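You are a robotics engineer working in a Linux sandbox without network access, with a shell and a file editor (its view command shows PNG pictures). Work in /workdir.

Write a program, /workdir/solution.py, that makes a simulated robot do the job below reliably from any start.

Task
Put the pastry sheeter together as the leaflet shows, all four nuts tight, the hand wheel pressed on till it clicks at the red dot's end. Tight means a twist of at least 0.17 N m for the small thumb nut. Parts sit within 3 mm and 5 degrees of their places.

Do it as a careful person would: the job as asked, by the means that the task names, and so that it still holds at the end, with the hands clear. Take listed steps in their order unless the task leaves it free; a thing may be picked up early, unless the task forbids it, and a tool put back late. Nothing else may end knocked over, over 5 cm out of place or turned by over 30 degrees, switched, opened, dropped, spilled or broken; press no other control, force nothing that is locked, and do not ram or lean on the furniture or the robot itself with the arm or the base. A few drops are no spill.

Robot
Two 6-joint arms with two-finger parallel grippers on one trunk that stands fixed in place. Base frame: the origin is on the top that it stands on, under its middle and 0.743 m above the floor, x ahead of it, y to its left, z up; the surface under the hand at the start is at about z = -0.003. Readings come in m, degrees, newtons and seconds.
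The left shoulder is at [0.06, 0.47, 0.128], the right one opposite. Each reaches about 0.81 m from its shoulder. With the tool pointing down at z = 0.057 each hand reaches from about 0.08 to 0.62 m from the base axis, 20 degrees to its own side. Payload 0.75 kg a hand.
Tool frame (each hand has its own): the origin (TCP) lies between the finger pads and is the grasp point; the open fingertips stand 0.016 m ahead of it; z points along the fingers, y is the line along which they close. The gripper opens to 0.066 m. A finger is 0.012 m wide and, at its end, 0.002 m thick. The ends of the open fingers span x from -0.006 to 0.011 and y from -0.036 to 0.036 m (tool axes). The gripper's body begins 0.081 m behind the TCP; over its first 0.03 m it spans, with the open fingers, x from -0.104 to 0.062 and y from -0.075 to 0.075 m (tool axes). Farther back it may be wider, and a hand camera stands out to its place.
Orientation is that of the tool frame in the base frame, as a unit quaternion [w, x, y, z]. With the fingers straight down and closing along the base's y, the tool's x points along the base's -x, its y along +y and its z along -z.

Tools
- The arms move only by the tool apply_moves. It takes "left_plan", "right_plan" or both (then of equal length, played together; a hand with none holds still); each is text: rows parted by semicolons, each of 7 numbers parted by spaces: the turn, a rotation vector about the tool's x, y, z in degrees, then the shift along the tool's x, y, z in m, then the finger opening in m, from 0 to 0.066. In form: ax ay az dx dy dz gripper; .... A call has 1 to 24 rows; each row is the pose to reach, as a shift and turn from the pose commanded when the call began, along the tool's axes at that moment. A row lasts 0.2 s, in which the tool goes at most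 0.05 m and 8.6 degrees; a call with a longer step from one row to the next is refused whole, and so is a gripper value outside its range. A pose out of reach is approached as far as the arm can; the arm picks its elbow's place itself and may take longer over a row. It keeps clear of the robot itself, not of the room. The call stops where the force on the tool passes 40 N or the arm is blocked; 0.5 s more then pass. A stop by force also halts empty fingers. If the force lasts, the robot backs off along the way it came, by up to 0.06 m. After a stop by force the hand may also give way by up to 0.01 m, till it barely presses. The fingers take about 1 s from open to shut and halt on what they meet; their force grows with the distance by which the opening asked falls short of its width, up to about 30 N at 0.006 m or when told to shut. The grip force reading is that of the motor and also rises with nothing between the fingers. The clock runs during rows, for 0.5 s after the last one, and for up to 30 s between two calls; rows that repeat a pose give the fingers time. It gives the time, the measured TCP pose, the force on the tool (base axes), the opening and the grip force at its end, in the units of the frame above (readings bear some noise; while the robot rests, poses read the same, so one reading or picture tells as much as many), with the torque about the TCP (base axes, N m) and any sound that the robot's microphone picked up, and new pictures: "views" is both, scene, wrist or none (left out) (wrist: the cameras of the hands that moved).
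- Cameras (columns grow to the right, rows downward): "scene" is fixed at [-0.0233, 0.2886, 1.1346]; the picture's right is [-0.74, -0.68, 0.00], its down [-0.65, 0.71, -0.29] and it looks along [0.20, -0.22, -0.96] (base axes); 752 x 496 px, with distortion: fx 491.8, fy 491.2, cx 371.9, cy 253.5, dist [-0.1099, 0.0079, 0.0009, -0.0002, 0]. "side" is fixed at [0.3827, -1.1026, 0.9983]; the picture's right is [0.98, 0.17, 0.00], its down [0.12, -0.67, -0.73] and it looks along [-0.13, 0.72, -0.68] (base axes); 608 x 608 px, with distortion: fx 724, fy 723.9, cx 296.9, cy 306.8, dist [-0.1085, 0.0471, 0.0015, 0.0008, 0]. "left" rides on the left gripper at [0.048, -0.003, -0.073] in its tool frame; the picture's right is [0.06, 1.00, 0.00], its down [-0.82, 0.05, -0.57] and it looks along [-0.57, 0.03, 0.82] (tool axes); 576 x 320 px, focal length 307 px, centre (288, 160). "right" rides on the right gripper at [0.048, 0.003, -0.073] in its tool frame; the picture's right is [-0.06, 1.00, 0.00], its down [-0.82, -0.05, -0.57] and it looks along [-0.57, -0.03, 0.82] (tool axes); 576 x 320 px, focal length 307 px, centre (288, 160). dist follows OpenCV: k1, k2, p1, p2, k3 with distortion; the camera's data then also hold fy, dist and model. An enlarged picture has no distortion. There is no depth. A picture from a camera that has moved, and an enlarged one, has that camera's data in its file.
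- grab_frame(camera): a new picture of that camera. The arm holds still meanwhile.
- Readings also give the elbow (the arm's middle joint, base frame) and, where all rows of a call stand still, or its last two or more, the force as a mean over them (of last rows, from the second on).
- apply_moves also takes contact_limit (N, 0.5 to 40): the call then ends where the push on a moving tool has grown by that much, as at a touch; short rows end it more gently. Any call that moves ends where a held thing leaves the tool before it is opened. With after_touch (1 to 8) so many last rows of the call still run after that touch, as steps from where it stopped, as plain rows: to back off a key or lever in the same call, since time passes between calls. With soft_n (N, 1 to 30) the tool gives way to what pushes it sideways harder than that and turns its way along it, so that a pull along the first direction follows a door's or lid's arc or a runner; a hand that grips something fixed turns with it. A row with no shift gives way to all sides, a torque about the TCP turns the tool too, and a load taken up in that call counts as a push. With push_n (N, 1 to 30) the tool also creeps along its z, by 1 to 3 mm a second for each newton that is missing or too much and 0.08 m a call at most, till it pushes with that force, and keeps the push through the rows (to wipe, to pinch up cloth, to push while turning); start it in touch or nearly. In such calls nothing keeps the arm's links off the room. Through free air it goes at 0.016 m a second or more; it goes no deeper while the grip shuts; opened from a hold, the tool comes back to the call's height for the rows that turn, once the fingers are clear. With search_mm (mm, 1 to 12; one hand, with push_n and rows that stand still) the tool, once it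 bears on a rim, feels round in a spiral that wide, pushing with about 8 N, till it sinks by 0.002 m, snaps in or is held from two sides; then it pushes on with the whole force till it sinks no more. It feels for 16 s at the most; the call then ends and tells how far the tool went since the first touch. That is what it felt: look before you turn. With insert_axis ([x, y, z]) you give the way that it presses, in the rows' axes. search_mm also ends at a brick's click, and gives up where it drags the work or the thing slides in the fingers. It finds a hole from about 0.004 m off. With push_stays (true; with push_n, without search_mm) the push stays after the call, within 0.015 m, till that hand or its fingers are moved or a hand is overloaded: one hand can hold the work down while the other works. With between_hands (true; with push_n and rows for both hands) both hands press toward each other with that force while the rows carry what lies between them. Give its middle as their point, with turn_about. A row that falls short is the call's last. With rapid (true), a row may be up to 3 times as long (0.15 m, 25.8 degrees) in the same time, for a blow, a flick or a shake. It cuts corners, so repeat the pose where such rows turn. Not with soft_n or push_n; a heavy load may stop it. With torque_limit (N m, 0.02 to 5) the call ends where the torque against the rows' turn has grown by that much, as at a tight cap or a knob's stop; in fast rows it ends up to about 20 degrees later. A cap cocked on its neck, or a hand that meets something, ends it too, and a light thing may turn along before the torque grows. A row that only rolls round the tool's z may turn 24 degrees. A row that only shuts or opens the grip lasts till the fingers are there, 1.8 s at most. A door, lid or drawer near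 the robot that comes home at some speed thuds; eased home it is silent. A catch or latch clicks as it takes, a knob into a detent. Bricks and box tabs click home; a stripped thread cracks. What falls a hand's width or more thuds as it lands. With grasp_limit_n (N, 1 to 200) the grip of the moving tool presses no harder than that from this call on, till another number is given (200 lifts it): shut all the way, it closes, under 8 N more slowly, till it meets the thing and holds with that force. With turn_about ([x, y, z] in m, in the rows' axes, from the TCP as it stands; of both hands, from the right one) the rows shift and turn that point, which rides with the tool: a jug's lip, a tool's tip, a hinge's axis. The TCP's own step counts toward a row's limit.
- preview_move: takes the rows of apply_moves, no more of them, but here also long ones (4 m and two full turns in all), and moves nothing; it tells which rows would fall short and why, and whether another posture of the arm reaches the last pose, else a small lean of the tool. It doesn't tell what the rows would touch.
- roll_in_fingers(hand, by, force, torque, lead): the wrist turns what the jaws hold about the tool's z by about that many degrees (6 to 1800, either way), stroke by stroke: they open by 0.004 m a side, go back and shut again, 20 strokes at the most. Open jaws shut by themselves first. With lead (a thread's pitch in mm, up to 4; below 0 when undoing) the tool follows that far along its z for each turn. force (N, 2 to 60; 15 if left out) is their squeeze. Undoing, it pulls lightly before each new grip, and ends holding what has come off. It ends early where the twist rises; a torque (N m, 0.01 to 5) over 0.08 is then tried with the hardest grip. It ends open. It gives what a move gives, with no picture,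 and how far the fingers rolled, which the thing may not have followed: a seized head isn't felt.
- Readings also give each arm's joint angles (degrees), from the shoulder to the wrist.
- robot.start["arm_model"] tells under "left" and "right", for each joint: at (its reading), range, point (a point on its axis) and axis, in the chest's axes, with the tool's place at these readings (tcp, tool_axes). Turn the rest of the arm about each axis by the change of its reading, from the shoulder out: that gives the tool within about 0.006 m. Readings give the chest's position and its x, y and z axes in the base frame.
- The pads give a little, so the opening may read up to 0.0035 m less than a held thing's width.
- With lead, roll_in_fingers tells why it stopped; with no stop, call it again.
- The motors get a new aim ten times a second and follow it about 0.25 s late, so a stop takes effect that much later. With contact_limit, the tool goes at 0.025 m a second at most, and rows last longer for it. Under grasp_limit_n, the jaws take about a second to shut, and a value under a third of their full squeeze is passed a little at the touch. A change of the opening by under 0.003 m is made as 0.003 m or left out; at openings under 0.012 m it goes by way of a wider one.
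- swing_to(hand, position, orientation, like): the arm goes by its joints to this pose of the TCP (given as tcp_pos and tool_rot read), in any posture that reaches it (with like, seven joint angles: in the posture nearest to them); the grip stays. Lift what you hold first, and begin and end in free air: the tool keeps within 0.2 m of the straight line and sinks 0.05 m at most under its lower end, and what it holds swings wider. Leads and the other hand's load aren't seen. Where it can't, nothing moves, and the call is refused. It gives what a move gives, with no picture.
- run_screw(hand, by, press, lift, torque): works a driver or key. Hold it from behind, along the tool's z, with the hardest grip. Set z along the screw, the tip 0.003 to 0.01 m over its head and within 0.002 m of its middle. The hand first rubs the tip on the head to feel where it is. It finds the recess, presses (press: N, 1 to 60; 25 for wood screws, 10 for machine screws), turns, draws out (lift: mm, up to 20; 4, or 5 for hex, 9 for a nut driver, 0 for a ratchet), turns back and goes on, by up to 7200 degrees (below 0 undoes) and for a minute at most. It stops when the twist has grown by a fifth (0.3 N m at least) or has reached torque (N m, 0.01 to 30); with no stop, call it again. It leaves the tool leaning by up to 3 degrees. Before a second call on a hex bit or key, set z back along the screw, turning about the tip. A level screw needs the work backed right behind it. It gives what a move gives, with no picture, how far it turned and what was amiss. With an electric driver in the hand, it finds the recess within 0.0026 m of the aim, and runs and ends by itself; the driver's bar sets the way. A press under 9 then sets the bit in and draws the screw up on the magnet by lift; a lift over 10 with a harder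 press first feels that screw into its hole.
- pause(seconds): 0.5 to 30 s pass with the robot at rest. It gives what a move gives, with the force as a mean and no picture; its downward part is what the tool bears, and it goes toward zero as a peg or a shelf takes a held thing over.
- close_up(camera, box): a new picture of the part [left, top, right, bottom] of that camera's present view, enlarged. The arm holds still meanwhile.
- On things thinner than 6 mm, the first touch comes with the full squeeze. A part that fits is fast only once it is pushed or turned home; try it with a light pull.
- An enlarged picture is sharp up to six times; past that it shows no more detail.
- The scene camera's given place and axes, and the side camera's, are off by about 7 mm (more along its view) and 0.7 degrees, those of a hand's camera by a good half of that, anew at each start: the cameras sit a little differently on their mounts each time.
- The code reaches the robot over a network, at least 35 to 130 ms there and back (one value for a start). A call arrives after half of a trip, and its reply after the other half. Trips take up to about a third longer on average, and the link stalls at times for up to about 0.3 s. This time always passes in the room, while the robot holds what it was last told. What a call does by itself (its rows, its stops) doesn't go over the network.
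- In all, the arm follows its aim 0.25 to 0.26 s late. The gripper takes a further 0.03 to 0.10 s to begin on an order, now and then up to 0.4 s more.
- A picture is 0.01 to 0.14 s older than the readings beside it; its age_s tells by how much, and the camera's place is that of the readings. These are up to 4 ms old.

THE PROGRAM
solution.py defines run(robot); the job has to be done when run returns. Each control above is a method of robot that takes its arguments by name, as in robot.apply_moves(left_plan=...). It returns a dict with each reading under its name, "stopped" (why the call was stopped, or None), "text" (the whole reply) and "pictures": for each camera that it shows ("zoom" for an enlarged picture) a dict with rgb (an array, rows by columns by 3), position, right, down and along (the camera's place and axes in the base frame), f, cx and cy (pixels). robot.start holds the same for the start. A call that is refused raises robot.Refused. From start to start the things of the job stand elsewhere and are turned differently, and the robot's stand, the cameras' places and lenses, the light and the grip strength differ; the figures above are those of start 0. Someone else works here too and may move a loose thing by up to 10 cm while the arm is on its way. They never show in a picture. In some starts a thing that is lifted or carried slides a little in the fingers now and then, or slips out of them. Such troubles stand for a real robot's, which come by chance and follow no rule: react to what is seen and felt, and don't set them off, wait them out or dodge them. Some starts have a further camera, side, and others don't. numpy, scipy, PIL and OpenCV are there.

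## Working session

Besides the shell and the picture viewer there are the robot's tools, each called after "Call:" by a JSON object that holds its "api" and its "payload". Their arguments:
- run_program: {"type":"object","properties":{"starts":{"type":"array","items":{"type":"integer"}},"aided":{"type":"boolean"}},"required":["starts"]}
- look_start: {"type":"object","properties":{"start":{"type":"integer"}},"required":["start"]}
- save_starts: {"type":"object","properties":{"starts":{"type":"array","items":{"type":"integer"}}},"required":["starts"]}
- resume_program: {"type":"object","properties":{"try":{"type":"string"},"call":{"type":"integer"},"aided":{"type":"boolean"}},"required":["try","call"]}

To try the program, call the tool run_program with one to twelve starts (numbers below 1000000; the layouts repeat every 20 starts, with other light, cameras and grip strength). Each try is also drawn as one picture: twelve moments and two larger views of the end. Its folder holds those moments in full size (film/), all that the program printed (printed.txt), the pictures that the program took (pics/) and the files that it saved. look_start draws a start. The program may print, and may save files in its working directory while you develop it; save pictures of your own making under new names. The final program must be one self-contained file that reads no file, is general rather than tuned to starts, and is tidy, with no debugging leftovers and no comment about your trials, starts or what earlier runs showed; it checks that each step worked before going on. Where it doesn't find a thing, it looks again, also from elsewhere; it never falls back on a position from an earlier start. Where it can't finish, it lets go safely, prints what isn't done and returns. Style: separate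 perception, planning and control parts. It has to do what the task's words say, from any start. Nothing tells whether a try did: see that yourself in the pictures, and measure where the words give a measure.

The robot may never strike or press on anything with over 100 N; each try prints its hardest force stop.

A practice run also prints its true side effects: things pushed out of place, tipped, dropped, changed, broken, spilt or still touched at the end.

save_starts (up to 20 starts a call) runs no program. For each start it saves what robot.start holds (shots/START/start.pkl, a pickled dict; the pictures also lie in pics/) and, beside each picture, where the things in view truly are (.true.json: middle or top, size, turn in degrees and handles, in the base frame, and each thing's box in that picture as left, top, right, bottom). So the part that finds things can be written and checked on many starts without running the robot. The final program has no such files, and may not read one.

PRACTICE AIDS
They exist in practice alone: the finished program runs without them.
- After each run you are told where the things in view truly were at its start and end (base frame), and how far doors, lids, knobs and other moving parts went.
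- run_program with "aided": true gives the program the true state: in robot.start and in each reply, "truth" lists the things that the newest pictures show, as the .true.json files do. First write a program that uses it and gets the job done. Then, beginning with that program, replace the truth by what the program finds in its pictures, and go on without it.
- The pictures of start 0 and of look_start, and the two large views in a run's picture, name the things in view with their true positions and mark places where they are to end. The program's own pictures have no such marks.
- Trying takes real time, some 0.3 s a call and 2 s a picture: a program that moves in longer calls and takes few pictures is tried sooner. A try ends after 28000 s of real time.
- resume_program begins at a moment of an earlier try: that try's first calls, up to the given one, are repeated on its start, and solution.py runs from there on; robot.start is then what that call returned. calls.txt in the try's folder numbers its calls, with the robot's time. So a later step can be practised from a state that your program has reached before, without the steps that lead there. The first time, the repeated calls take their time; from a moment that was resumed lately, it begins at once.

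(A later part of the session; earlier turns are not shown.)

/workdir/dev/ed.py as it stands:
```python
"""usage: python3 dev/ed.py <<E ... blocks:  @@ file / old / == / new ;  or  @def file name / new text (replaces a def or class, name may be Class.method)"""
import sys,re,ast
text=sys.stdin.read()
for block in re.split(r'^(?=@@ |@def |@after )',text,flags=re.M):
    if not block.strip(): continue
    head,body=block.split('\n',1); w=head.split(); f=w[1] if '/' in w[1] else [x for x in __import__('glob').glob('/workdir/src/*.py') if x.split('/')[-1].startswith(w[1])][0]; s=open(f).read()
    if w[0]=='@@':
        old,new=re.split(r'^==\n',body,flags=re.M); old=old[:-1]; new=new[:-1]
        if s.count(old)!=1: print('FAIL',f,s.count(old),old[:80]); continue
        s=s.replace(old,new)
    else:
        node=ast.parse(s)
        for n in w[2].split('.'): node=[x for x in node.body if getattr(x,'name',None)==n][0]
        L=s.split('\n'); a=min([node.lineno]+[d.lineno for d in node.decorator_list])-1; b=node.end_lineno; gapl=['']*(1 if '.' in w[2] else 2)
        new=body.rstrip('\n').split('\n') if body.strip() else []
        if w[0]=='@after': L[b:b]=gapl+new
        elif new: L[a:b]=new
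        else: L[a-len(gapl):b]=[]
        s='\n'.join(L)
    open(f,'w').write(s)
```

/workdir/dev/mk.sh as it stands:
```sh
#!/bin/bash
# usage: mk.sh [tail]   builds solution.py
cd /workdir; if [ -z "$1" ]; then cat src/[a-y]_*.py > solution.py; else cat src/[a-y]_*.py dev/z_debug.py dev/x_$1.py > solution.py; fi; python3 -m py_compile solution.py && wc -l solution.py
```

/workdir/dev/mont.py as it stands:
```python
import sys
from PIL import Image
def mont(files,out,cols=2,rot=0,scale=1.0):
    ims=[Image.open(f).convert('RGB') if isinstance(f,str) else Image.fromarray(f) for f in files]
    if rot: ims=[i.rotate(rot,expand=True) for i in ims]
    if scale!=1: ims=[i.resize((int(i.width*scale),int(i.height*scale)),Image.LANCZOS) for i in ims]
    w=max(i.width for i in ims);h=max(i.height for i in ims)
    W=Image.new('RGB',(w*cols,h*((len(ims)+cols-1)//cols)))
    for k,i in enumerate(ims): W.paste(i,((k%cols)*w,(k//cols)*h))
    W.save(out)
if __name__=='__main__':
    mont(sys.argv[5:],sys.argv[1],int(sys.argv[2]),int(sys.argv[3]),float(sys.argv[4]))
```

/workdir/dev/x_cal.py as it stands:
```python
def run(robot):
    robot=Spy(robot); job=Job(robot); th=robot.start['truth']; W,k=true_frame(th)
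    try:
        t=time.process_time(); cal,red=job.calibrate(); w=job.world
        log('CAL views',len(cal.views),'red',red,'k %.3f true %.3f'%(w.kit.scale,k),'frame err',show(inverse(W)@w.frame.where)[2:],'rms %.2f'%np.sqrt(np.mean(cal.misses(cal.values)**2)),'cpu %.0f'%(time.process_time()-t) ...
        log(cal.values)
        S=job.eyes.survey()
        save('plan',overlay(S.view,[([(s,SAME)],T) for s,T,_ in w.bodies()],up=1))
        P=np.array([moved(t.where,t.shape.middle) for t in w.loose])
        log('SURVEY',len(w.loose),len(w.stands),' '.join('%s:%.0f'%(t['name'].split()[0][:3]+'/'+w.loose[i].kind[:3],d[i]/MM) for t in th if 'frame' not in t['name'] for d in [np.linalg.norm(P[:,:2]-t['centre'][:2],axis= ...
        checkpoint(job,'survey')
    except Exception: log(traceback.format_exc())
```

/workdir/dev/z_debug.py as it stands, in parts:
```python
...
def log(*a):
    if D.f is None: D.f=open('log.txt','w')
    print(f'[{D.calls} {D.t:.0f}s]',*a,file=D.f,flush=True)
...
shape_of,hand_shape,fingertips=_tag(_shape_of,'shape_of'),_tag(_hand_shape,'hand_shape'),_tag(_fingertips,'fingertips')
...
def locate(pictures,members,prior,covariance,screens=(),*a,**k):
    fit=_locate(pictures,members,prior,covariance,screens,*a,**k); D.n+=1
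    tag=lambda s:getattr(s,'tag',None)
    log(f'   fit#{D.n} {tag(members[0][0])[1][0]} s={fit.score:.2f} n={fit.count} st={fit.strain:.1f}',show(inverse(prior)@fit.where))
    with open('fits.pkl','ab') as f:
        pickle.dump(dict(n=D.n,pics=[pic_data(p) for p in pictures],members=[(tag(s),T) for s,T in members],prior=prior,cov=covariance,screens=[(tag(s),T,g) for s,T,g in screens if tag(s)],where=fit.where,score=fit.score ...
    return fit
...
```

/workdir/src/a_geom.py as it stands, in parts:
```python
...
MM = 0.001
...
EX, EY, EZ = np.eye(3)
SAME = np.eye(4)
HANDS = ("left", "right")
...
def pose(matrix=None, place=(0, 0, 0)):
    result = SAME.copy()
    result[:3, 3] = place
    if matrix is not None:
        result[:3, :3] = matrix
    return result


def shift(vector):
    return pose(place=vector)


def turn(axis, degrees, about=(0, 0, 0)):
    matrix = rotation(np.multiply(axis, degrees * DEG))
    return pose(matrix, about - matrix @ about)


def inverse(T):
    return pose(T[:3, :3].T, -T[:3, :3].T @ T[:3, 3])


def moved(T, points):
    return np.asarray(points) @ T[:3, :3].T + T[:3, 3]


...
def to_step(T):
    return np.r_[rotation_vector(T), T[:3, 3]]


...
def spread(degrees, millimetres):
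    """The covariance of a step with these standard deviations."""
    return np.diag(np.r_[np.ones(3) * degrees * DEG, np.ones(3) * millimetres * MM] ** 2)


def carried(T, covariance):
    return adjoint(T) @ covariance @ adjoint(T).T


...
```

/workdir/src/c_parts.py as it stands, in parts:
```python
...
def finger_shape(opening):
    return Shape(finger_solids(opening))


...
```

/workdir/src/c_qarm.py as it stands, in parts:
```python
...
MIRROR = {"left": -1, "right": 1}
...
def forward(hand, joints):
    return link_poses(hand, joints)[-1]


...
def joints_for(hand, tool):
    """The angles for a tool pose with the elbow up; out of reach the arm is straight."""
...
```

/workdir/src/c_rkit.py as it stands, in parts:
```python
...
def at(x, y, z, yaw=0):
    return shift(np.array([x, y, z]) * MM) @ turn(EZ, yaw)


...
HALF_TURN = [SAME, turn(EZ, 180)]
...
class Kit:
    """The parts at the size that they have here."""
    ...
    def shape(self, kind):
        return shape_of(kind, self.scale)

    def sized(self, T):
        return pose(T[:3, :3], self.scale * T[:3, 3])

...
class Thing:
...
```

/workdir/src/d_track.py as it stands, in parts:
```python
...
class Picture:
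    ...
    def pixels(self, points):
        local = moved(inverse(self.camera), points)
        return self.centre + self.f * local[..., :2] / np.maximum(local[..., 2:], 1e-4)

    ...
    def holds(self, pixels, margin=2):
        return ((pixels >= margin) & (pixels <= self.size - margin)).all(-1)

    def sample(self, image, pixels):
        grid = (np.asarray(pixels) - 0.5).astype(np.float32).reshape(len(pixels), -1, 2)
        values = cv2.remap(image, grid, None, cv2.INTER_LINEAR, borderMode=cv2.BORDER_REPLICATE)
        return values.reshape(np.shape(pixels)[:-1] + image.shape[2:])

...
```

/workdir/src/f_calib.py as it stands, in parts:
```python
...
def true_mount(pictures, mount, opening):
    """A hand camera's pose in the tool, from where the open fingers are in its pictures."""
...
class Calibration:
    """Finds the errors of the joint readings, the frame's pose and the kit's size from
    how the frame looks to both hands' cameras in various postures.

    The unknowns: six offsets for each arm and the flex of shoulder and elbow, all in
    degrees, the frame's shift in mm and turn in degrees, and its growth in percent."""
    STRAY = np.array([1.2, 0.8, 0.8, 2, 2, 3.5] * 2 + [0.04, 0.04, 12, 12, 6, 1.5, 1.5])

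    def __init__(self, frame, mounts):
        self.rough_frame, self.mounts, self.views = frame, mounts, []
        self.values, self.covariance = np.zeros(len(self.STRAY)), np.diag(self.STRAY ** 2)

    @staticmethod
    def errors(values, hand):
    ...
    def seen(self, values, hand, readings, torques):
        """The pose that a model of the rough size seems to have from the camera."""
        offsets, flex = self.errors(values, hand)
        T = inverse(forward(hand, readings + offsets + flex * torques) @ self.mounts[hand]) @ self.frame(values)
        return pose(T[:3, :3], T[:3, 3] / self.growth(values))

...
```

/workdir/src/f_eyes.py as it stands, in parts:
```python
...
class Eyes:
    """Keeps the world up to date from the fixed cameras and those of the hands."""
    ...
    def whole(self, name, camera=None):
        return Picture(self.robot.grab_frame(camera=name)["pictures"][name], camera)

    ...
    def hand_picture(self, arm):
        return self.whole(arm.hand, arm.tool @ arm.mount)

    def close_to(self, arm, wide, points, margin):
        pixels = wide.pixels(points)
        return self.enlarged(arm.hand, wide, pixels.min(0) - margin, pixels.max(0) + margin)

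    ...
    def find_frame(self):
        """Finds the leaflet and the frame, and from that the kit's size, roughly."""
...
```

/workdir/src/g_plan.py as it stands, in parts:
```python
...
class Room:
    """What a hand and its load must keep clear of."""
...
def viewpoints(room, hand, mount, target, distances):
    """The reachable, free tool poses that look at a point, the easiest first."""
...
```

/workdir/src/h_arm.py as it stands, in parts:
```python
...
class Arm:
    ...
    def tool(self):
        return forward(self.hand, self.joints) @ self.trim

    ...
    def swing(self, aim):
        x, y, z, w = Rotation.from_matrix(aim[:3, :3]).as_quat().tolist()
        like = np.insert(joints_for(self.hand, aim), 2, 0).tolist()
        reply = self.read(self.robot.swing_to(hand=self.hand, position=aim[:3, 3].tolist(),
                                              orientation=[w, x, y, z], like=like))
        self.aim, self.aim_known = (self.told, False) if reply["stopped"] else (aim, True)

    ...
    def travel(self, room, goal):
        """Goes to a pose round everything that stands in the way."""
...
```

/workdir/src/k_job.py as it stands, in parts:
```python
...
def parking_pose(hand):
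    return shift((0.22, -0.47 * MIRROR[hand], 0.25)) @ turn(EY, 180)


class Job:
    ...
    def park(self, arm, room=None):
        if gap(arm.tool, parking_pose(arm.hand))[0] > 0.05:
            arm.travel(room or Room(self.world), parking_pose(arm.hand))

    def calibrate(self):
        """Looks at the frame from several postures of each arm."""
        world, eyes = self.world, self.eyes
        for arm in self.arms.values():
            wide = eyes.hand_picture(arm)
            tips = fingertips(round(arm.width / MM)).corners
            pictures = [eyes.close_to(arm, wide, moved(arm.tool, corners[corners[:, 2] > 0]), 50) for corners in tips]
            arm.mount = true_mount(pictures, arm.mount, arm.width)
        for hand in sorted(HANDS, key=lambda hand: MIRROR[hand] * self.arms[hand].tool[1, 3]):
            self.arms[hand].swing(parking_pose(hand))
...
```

View /workdir/dev/m.png

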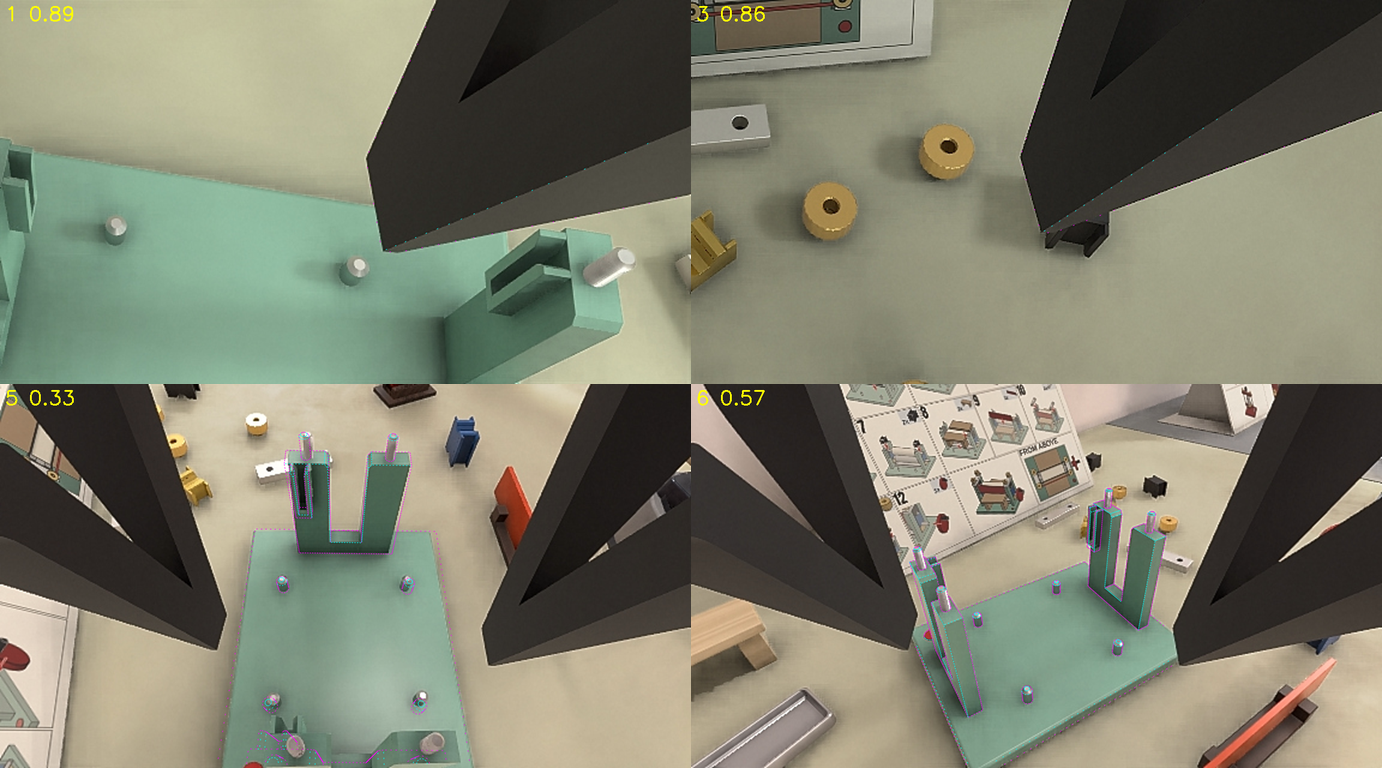

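```bash
cd /workdir && python3 dev/ed.py <<'E'
@def f_calib Calibration
def redness(picture, point):
    pixel = picture.pixels(point[None])
    red, green, _ = picture.sample(picture.rgb, pixel)[0] + 10.0
    return max(0.0, math.log(red / green) - 0.3) * picture.holds(pixel)[0]


class Calibration:
    """Finds the errors of the joint readings, the frame's pose and the kit's size from
    how the frame looks to both hands' cameras in various postures.

    The unknowns: six offsets for each arm and the flex of shoulder and elbow, all in
    degrees, the frame's shift in mm and turn in degrees, and its growth in percent."""
    STRAY = np.array([1.2, 0.8, 0.8, 2, 2, 3.5] * 2 + [0.04, 0.04, 12, 12, 6, 1.5, 1.5])

    def __init__(self, kit, frame, overview):
        self.rough_kit, self.rough_frame = kit, frame
        self.values, self.covariance = np.zeros(len(self.STRAY)), np.diag(self.STRAY ** 2)
        self.views, self.fits, self.red = [], [], np.zeros(2)
        self.look_for_red_dot(overview, frame)

    def look_for_red_dot(self, picture, where):
        dot = self.rough_kit.sized(at(88, -60, 12.6))
        self.red += [redness(picture, (where @ T @ dot)[:3, 3]) for T in HALF_TURN]

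    @property
    def way_round(self):
        return HALF_TURN[self.red.argmax()]

    @staticmethod
    def errors(values, hand):
        return values[:12].reshape(2, 6)[HANDS.index(hand)], np.r_[0, values[12:14], 0, 0, 0]

    def frame(self, values):
        return shift(values[14:17] * MM) @ self.rough_frame @ turn(EZ, values[17])

    def seen(self, values, hand, readings, torques, mount):
        """The pose that a model of the rough size seems to have from the camera."""
        offsets, flex = self.errors(values, hand)
        T = inverse(forward(hand, readings + offsets + flex * torques) @ mount) @ self.frame(values)
        return pose(T[:3, :3], T[:3, 3] / (1 + values[18] / 100))

    def fit(self, posture, picture, screens):
        middle = self.seen(self.values, *posture)
        slopes = np.array([to_step(inverse(middle) @ self.seen(self.values + 0.01 * step, *posture))
                           for step in np.eye(len(self.values))]).T / 0.01
        doubt = slopes @ self.covariance @ slopes.T + carried(inverse(middle), spread(0.4, 2))
        members = [(self.rough_kit.shape("frame"), self.way_round)]
        return locate([picture], members, middle, doubt, screens, count=8, most=600)

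    def add(self, arm, picture):
        self.views.append(((arm.hand, arm.readings, arm.torques, arm.mount), picture, fingers_in(picture, arm)))
        self.fits.append(self.fit(*self.views[-1]))
        self.look_for_red_dot(picture, self.fits[-1].where)
        self.solve()

    def solve(self):
        enough = max(0.25, 0.7 * max(fit.score for fit in self.fits))
        terms = [(view[0], inverse(fit.where), np.linalg.inv(np.linalg.cholesky(
            fit.covariance + carried(inverse(fit.where), spread(0.2, 0.8)))))
            for view, fit in zip(self.views, self.fits) if fit.score > enough]

        def misses(values):
            return np.concatenate([values / self.STRAY] + [
                weights @ to_step(back @ self.seen(values, *posture)) for posture, back, weights in terms])

        result = least_squares(misses, self.values, loss="soft_l1", f_scale=2, x_scale=self.STRAY, ftol=1e-4)
        self.values, self.covariance = result.x, np.linalg.inv(result.jac.T @ result.jac)
        return result

    def finish(self, world, arms):
        """Fits each picture anew in the light of all the others, and hands the result on."""
        self.fits = [max(fit, self.fit(*view), key=lambda fit: fit.score)
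                     for view, fit in zip(self.views, self.fits)]
        self.solve()
        for hand, arm in arms.items():
            arm.offsets, arm.flex = self.errors(self.values, hand)
        world.kit = Kit(round(self.rough_kit.scale * (1 + self.values[18] / 100), 3))
        world.frame = Thing("frame", world.kit.shape("frame"), self.frame(self.values) @ self.way_round)
        world.level = world.frame.where[2, 3]
@after f_calib fingertips
def fingers_in(picture, arm):
    return [(finger_shape(round(arm.width / MM)), picture.camera @ inverse(arm.mount), 1 * MM)]
@def f_eyes redness
@def f_eyes Eyes.fingers
@def f_eyes Eyes.red_dot
@@ d_track
screens=(), count=3):
==
screens=(), count=3, most=150):
@@ d_track
covariance, screens, count)]
==
covariance, screens, count, most)]
@def k_job Job.calibrate
    def calibrate(self):
        """Looks at the frame from several postures of each arm."""
        world, eyes = self.world, self.eyes
        for arm in self.arms.values():
            wide = eyes.hand_picture(arm)
            tips = [moved(arm.tool, corners[corners[:, 2] > 0]) for corners in fingertips(round(arm.width / MM)).corners]
            arm.mount = true_mount([eyes.close_to(arm, wide, tip, 50) for tip in tips], arm.mount, arm.width)
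        for hand in sorted(HANDS, key=lambda hand: MIRROR[hand] * self.arms[hand].tool[1, 3]):
            self.arms[hand].swing(parking_pose(hand))
        overview = eyes.find_frame()
        calibration = Calibration(world.kit, world.frame.where, overview)
        room = Room(world, margin=0.025)
        room.level += 0.08
        target = moved(world.frame.where, world.frame.shape.middle)
        for arm in self.arms.values():
            postures = [joints_for(arm.hand, T) for distance in (0.32, 0.24)
                        for T in viewpoints(room, arm.hand, arm.mount, target, [distance])]
            for joints in spread_out(postures, 7):
                arm.travel(room, forward(arm.hand, joints))
                calibration.add(arm, eyes.whole(arm.hand, SAME))
            self.park(arm, room)
        calibration.finish(world, self.arms)
        return calibration
@after g_plan viewpoints
def spread_out(postures, count):
    """The first of these postures and some more that differ as much as can be."""
    chosen = postures[:1]
    while 0 < len(chosen) < count:
        chosen.append(max(postures, key=lambda joints: np.linalg.norm(
            (np.array(chosen) - joints) * (3, 2, 2, 1, 1, 0.5), axis=1).min()))
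    return chosen
@@ dev/x_cal.py
cal,red=job.calibrate()
==
cal=job.calibrate()
@@ dev/x_cal.py
len(cal.views),'red',red,
==
np.array([f.score for f in cal.fits]).min().round(2),'red',cal.red,
@@ dev/x_cal.py
cal.misses(cal.values)
==
cal.solve().fun
E
head -5 src/f_eyes.py; dev/mk.sh cal
```

```text
def redness(picture, point):
    pixel = picture.pixels(point[None])
    red, green, _ = picture.sample(picture.rgb, pixel)[0] + 10.0
    return max(0.0, math.log(red / green) - 0.3) * picture.holds(pixel)[0]

1901 solution.py
```

Call:
{"api": "run_program", "payload": {"starts": [20,21,22,23,24,25], "aided": true}}

```text
start 20: the program ran to its end; ended at 103 s after 61 calls; force stops 0; side effects: none; picture: runs/012_start20/film.png
truly, at the start (base frame, m): sheeter frame middle [0.304, 0.019, 0.057], turned 77.0 degrees; flour pan middle [0.368, 0.251, 0.003], turned 101.0 degrees; brass bearing middle [0.403, -0.157, 0.005], turned -148.0 degrees; brass bearing middle [0.226, -0.429, 0.005], turned -28.0 degrees; blue gap block middle [0.141, -0.154, 0.015], turned 168.0 degrees; blue gap block middle [0.263, -0.53, 0.015], turned 116.0 degrees; black bearing middle [0.543, -0.331, 0.008], turned 10.0 degrees; black bearing middle [0.407, -0.314, 0.008], turned 71.0 degrees; steel drive roller middle [0.111, 0.271, 0.019], turned -34.0 degrees; white upper roller middle [0.171, 0.242, 0.019], turned 146.0 degrees; clamp bar middle [0.307, -0.167, 0.002], turned -83.0 degrees; feed board middle [0.48, 0.247, 0.02], turned 91.0 degrees; clamp bar middle [0.461, -0.159, 0.002], turned -179.0 degrees; feed board middle [0.362, 0.475, 0.02], turned -165.0 degrees; finger guard middle [0.141, -0.023, 0.019], turned -101.0 degrees; small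 thumb nut middle [0.335, -0.232, 0.004], turned -125.0 degrees
truly, at the end (base frame, m): sheeter frame middle [0.304, 0.019, 0.057], turned 77.0 degrees; flour pan middle [0.368, 0.251, 0.003], turned 101.0 degrees; brass bearing middle [0.403, -0.157, 0.005], turned -148.0 degrees; brass bearing middle [0.226, -0.429, 0.005], turned -28.0 degrees; blue gap block middle [0.141, -0.154, 0.015], turned 168.0 degrees; blue gap block middle [0.263, -0.53, 0.015], turned 116.0 degrees; black bearing middle [0.543, -0.331, 0.008], turned 10.0 degrees; black bearing middle [0.407, -0.314, 0.008], turned 71.0 degrees; steel drive roller middle [0.111, 0.271, 0.019], turned -34.0 degrees; white upper roller middle [0.171, 0.242, 0.019], turned 146.0 degrees; clamp bar middle [0.307, -0.167, 0.002], turned -83.0 degrees; feed board middle [0.48, 0.247, 0.02], turned 91.0 degrees; clamp bar middle [0.461, -0.159, 0.002], turned -179.0 degrees; feed board middle [0.362, 0.475, 0.02], turned -165.0 degrees; finger guard middle [0.141, -0.023, 0.019], turned -101.0 degrees; small thumb nut middle [0.335, -0.232, 0.004], turned -125.0 degrees

start 21: the program ran to its end; ended at 111 s after 61 calls; force stops 0; side effects: none; picture: runs/012_start21/film.png
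truly, at the start (base frame, m): sheeter frame middle [0.367, 0.045, 0.055], turned -95.0 degrees; flour pan middle [0.399, 0.253, -0.003], turned -116.0 degrees; brass bearing middle [0.109, -0.15, -0.001], turned 117.0 degrees; brass bearing middle [0.311, -0.362, -0.001], turned 164.0 degrees; blue gap block middle [0.253, -0.225, 0.01], turned 7.0 degrees; blue gap block middle [0.356, -0.101, 0.01], turned -111.0 degrees; black bearing middle [0.447, -0.291, 0.002], turned -157.0 degrees; black bearing middle [0.456, -0.138, 0.002], turned -164.0 degrees; steel drive roller middle [0.178, 0.279, 0.014], turned 25.0 degrees; white upper roller middle [0.238, 0.318, 0.014], turned -155.0 degrees; clamp bar middle [0.387, -0.442, -0.005], turned 156.0 degrees; feed board middle [0.578, 0.25, 0.015], turned 103.0 degrees; clamp bar middle [0.485, -0.055, -0.005], turned 154.0 degrees; feed board middle [0.59, 0.414, 0.015], turned -18.0 degrees; finger guard middle [0.194, -0.032, 0.014], turned -103.0 degrees; small thumb nut middle [0.448, -0.208, -0.002], turned -105.0 degrees
truly, at the end (base frame, m): sheeter frame middle [0.367, 0.045, 0.055], turned -95.0 degrees; flour pan middle [0.399, 0.253, -0.003], turned -116.0 degrees; brass bearing middle [0.109, -0.15, -0.001], turned 117.0 degrees; brass bearing middle [0.311, -0.362, -0.001], turned 164.0 degrees; blue gap block middle [0.253, -0.225, 0.01], turned 7.0 degrees; blue gap block middle [0.356, -0.101, 0.01], turned -111.0 degrees; black bearing middle [0.447, -0.291, 0.002], turned -157.0 degrees; black bearing middle [0.456, -0.138, 0.002], turned -164.0 degrees; steel drive roller middle [0.178, 0.279, 0.014], turned 25.0 degrees; white upper roller middle [0.238, 0.318, 0.014], turned -155.0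 degrees; clamp bar middle [0.387, -0.442, -0.005], turned 156.0 degrees; feed board middle [0.578, 0.25, 0.015], turned 103.0 degrees; clamp bar middle [0.485, -0.055, -0.005], turned 154.0 degrees; feed board middle [0.59, 0.414, 0.015], turned -18.0 degrees; finger guard middle [0.194, -0.032, 0.014], turned -103.0 degrees; small thumb nut middle [0.448, -0.208, -0.002], turned -105.0 degrees

start 22: the program ran to its end; ended at 122 s after 64 calls; force stops 0; side effects: none; picture: runs/012_start22/film.png
truly, at the start (base frame, m): sheeter frame middle [0.231, 0.03, 0.057], turned -90.0 degrees; flour pan middle [-0.048, 0.152, 0.003], turned -37.0 degrees; brass bearing middle [0.026, -0.091, 0.005], turned 126.0 degrees; brass bearing middle [0.354, -0.073, 0.005], turned -93.0 degrees; blue gap block middle [0.006, -0.174, 0.015], turned 25.0 degrees; blue gap block middle [0.109, -0.092, 0.015], turned 44.0 degrees; black bearing middle [0.337, -0.127, 0.008], turned -75.0 degrees; black bearing middle [0.367, -0.303, 0.008], turned -124.0 degrees; steel drive roller middle [0.16, 0.262, 0.019], turned -8.0 degrees; white upper roller middle [0.224, 0.262, 0.019], turned -8.0 degrees; clamp bar middle [0.178, -0.123, 0.002], turned -61.0 degrees; feed board middle [0.4, 0.254, 0.02], turned -2.0 degrees; clamp bar middle [0.226, -0.253, 0.002], turned -49.0 degrees; feed board middle [0.448, 0.424, 0.02], turned -3.0 degrees; finger guard middle [0.121, 0.051, 0.019], turned -92.0 degrees; small thumb nut middle [0.224, -0.187, 0.004], turned 40.0 degrees
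truly, at the end (base frame, m): sheeter frame middle [0.231, 0.03, 0.057], turned -90.0 degrees; flour pan middle [-0.048, 0.152, 0.003], turned -37.0 degrees; brass bearing middle [0.026, -0.091, 0.005], turned 126.0 degrees; brass bearing middle [0.354, -0.073, 0.005], turned -93.0 degrees; blue gap block middle [0.006, -0.174, 0.015], turned 25.0 degrees; blue gap block middle [0.109, -0.092, 0.015], turned 44.0 degrees; black bearing middle [0.337, -0.127, 0.008], turned -75.0 degrees; black bearing middle [0.367, -0.303, 0.008], turned -124.0 degrees; steel drive roller middle [0.16, 0.262, 0.019], turned -8.0 degrees; white upper roller middle [0.224, 0.262, 0.019], turned -8.0 degrees; clamp bar middle [0.178, -0.123, 0.002], turned -61.0 degrees; feed board middle [0.4, 0.254, 0.02], turned -2.0 degrees; clamp bar middle [0.226, -0.253, 0.002], turned -49.0 degrees; feed board middle [0.448, 0.424, 0.02], turned -3.0 degrees; finger guard middle [0.121, 0.051, 0.019], turned -92.0 degrees; small thumb nut middle [0.224, -0.187, 0.004], turned 40.0 degrees

start 23: the program ran to its end; ended at 117 s after 61 calls; force stops 0; side effects: none; picture: runs/012_start23/film.png
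truly, at the start (base frame, m): sheeter frame middle [0.384, 0.044, 0.063], turned 167.0 degrees; flour pan middle [0.469, 0.452, 0.0], turned 83.0 degrees; brass bearing middle [0.32, -0.214, 0.003], turned 20.0 degrees; brass bearing middle [0.316, -0.275, 0.003], turned -168.0 degrees; blue gap block middle [0.501, -0.42, 0.014], turned -37.0 degrees; blue gap block middle [0.273, -0.465, 0.014], turned 132.0 degrees; black bearing middle [0.592, -0.341, 0.006], turned 112.0 degrees; black bearing middle [0.118, -0.096, 0.006], turned -169.0 degrees; steel drive roller middle [0.222, 0.355, 0.019], turned 160.0 degrees; white upper roller middle [0.295, 0.339, 0.019], turned 160.0 degrees; clamp bar middle [0.361, -0.144, -0.001], turned 104.0 degrees; feed board middle [0.472, 0.244, 0.02], turned -128.0 degrees; clamp bar middle [0.46, -0.22, -0.001], turned -49.0 degrees; feed board middle [0.6, 0.452, 0.02], turned -140.0 degrees; finger guard middle [0.198, 0.088, 0.019], turned -109.0 degrees; small thumb nut middle [0.37, -0.232, 0.002], turned 96.0 degrees
truly, at the end (base frame, m): sheeter frame middle [0.384, 0.044, 0.063], turned 167.0 degrees; flour pan middle [0.469, 0.452, 0.0], turned 83.0 degrees; brass bearing middle [0.32, -0.214, 0.003], turned 20.0 degrees; brass bearing middle [0.316, -0.275, 0.003], turned -168.0 degrees; blue gap block middle [0.501, -0.42, 0.014], turned -37.0 degrees; blue gap block middle [0.273, -0.465, 0.014], turned 132.0 degrees; black bearing middle [0.592, -0.341, 0.006], turned 112.0 degrees; black bearing middle [0.118, -0.096, 0.006], turned -169.0 degrees; steel drive roller middle [0.222, 0.355, 0.019], turned 160.0 degrees; white upper roller middle [0.295, 0.339, 0.019], turned 160.0 degrees; clamp bar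 middle [0.361, -0.144, -0.001], turned 104.0 degrees; feed board middle [0.472, 0.244, 0.02], turned -128.0 degrees; clamp bar middle [0.46, -0.22, -0.001], turned -49.0 degrees; feed board middle [0.6, 0.452, 0.02], turned -140.0 degrees; finger guard middle [0.198, 0.088, 0.019], turned -109.0 degrees; small thumb nut middle [0.37, -0.232, 0.002], turned 96.0 degrees

start 24: the program ran to its end; ended at 105 s after 62 calls; force stops 0; side effects: none; picture: runs/012_start24/film.png
truly, at the start (base frame, m): sheeter frame middle [0.358, 0.022, 0.056], turned 84.0 degrees; flour pan middle [0.442, 0.231, -0.002], turned -87.0 degrees; brass bearing middle [0.308, -0.155, 0.001], turned -153.0 degrees; brass bearing middle [0.221, 0.013, 0.001], turned 23.0 degrees; blue gap block middle [0.234, -0.199, 0.011], turned 138.0 degrees; blue gap block middle [0.435, -0.263, 0.011], turned -95.0 degrees; black bearing middle [0.074, -0.221, 0.004], turned 0.0 degrees; black bearing middle [0.474, -0.155, 0.004], turned -161.0 degrees; steel drive roller middle [0.143, 0.293, 0.016], turned -18.0 degrees; white upper roller middle [0.21, 0.281, 0.016], turned -18.0 degrees; clamp bar middle [0.399, -0.202, -0.003], turned -95.0 degrees; feed board middle [0.354, 0.282, 0.017], turned -90.0 degrees; clamp bar middle [0.135, -0.213, -0.003], turned 39.0 degrees; feed board middle [0.527, 0.483, 0.017], turned -31.0 degrees; finger guard middle [0.134, 0.004, 0.015], turned -98.0 degrees; small thumb nut middle [0.413, -0.305, 0.0], turned -6.0 degrees
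truly, at the end (base frame, m): sheeter frame middle [0.358, 0.022, 0.056], turned 84.0 degrees; flour pan middle [0.442, 0.231, -0.002], turned -87.0 degrees; brass bearing middle [0.308, -0.155, 0.001], turned -153.0 degrees; brass bearing middle [0.221, 0.013, 0.001], turned 23.0 degrees; blue gap block middle [0.234, -0.199, 0.011], turned 138.0 degrees; blue gap block middle [0.435, -0.263, 0.011], turned -95.0 degrees; black bearing middle [0.074, -0.221, 0.004], turned 0.0 degrees; black bearing middle [0.474, -0.155, 0.004], turned -161.0 degrees; steel drive roller middle [0.143, 0.293, 0.016], turned -18.0 degrees; white upper roller middle [0.21, 0.281, 0.016], turned -18.0 degrees; clamp bar middle [0.399, -0.202, -0.003], turned -95.0 degrees; feed board middle [0.354, 0.282, 0.017], turned -90.0 degrees; clamp bar middle [0.135, -0.213, -0.003], turned 39.0 degrees; feed board middle [0.527, 0.483, 0.017], turned -31.0 degrees; finger guard middle [0.134, 0.004, 0.015], turned -98.0 degrees; small thumb nut middle [0.413, -0.305, 0.0], turned -6.0 degrees

start 25: the program ran to its end; ended at 15 s after 19 calls; force stops 0; side effects: none; picture: runs/012_start25/film.png
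truly, at the start (base frame, m): sheeter frame middle [0.295, 0.031, 0.06], turned -101.0 degrees; flour pan middle [0.532, 0.327, 0.006], turned 178.0 degrees; brass bearing middle [0.041, -0.212, 0.008], turned 164.0 degrees; brass bearing middle [0.466, 0.042, 0.008], turned -6.0 degrees; blue gap block middle [0.041, -0.092, 0.018], turned -87.0 degrees; blue gap block middle [0.02, -0.322, 0.018], turned -177.0 degrees; black bearing middle [0.272, -0.178, 0.011], turned -19.0 degrees; black bearing middle [0.249, -0.405, 0.011], turned 9.0 degrees; steel drive roller middle [0.237, 0.309, 0.022], turned -21.0 degrees; white upper roller middle [0.302, 0.295, 0.022], turned 159.0 degrees; clamp bar middle [0.346, -0.155, 0.005], turned -104.0 degrees; feed board middle [0.562, 0.193, 0.023], turned 61.0 degrees; clamp bar middle [0.13, -0.197, 0.005], turned -115.0 degrees; feed board middle [0.529, 0.42, 0.023], turned -156.0 degrees; finger guard middle [0.153, 0.029, 0.022], turned -90.0 degrees; small thumb nut middle [0.272, -0.348, 0.007], turned 99.0 degrees
truly, at the end (base frame, m): sheeter frame middle [0.295, 0.031, 0.06], turned -101.0 degrees; flour pan middle [0.532, 0.327, 0.006], turned 178.0 degrees; brass bearing middle [0.041, -0.212, 0.008], turned 164.0 degrees; brass bearing middle [0.466, 0.042, 0.008], turned -6.0 degrees; blue gap block middle [0.041, -0.092, 0.018], turned -87.0 degrees; blue gap block middle [0.02, -0.322, 0.018], turned -177.0 degrees; black bearing middle [0.272, -0.178, 0.011], turned -19.0 degrees; black bearing middle [0.249, -0.405, 0.011], turned 9.0 degrees; steel drive roller middle [0.237, 0.309, 0.022], turned -21.0 degrees; white upper roller middle [0.302, 0.295, 0.022], turned 159.0 degrees; clamp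 bar middle [0.346, -0.155, 0.005], turned -104.0 degrees; feed board middle [0.562, 0.193, 0.023], turned 61.0 degrees; clamp bar middle [0.13, -0.197, 0.005], turned -115.0 degrees; feed board middle [0.529, 0.42, 0.023], turned -156.0 degrees; finger guard middle [0.153, 0.029, 0.022], turned -90.0 degrees; small thumb nut middle [0.272, -0.348, 0.007], turned 99.0 degrees
```

```bash
cd /workdir && grep -hE "CAL|SURVEY|Error|Setback" runs/012*/log.txt
```

```text
[50 82s] CAL views 0.52 red [8.26 0.  ] k 0.931 true 0.937 frame err [0.53 0.75 5.65 4.14] rms 0.60 cpu 12
[60 82s] SURVEY 19 3 flo/pan:6 bra/bra:6 bra/bra:4 blu/blu:4 blu/blu:6 bla/bla:7 bla/bla:6 ste/ste:6 whi/whi:6 cla/bar:5 fee/boa:8 cla/bar:7 fee/boa:8 fin/gua:5 sma/nut:5 cpu 31
[50 89s] CAL views 0.47 red [0.  6.3] k 1.003 true 1.002 frame err [-0.67  2.54 -5.46 -0.9 ] rms 0.72 cpu 22
[60 89s] SURVEY 19 3 flo/pan:4 bra/bra:7 bra/bra:10 blu/blu:8 blu/blu:7 bla/bla:10 bla/bla:8 ste/ste:1 whi/whi:1 cla/bar:11 fee/boa:5 cla/bar:8 fee/boa:6 fin/gua:6 sma/nut:9 cpu 41
[53 100s] CAL views 0.46 red [0.   7.65] k 0.928 true 0.933 frame err [ 0.04 -0.6  -1.69  2.57] rms 0.54 cpu 21
[63 100s] SURVEY 19 3 flo/pan:4 bra/bra:3 bra/bra:11 blu/blu:3 blu/blu:3 bla/bla:4 bla/nut:66 ste/ste:2 whi/whi:1 cla/bar:4 fee/boa:2 cla/bar:5 fee/boa:4 fin/gua:2 sma/nut:4 cpu 39
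[50 93s] CAL views 0.43 red [6.91 0.  ] k 1.078 true 1.080 frame err [ 0.03 -3.57  2.65  2.06] rms 0.62 cpu 22
[60 93s] SURVEY 19 3 flo/pan:20 bra/bra:2 bra/bra:1 blu/blu:3 blu/blu:1 bla/bla:4 bla/bla:2 ste/ste:11 whi/whi:12 cla/bar:2 fee/boa:6 cla/bar:3 fee/boa:8 fin/gua:3 sma/nut:3 cpu 41
[51 81s] CAL views 0.52 red [11.38  0.  ] k 0.991 true 0.995 frame err [0.38 1.45 8.13 3.48] rms 0.63 cpu 15
[61 81s] SURVEY 19 3 flo/pan:12 bra/bra:7 bra/bra:10 blu/blu:6 blu/blu:7 bla/bla:5 bla/bla:9 ste/ste:13 whi/whi:11 cla/bar:7 fee/boa:11 cla/bar:5 fee/boa:14 fin/gua:7 sma/nut:6 cpu 36
```

```bash
cd /workdir && tail -8 runs/012_start25/log.txt; grep -c "def levelled\|def redness" src/*.py | grep -v :0; python3 dev/mont.py dev/m.png 2 0 0.55 runs/012_start22/plan.jpg runs/012_start23/plan.jpg
```

```text
           ~~~~~~~~~~~~~~^^^^^
           ~~~~~~~~~~~~^^
Refused: 0.0661 is not a number from 0 to 0.066

src/a_geom.py:1
src/f_calib.py:1
src/f_eyes.py:1
```

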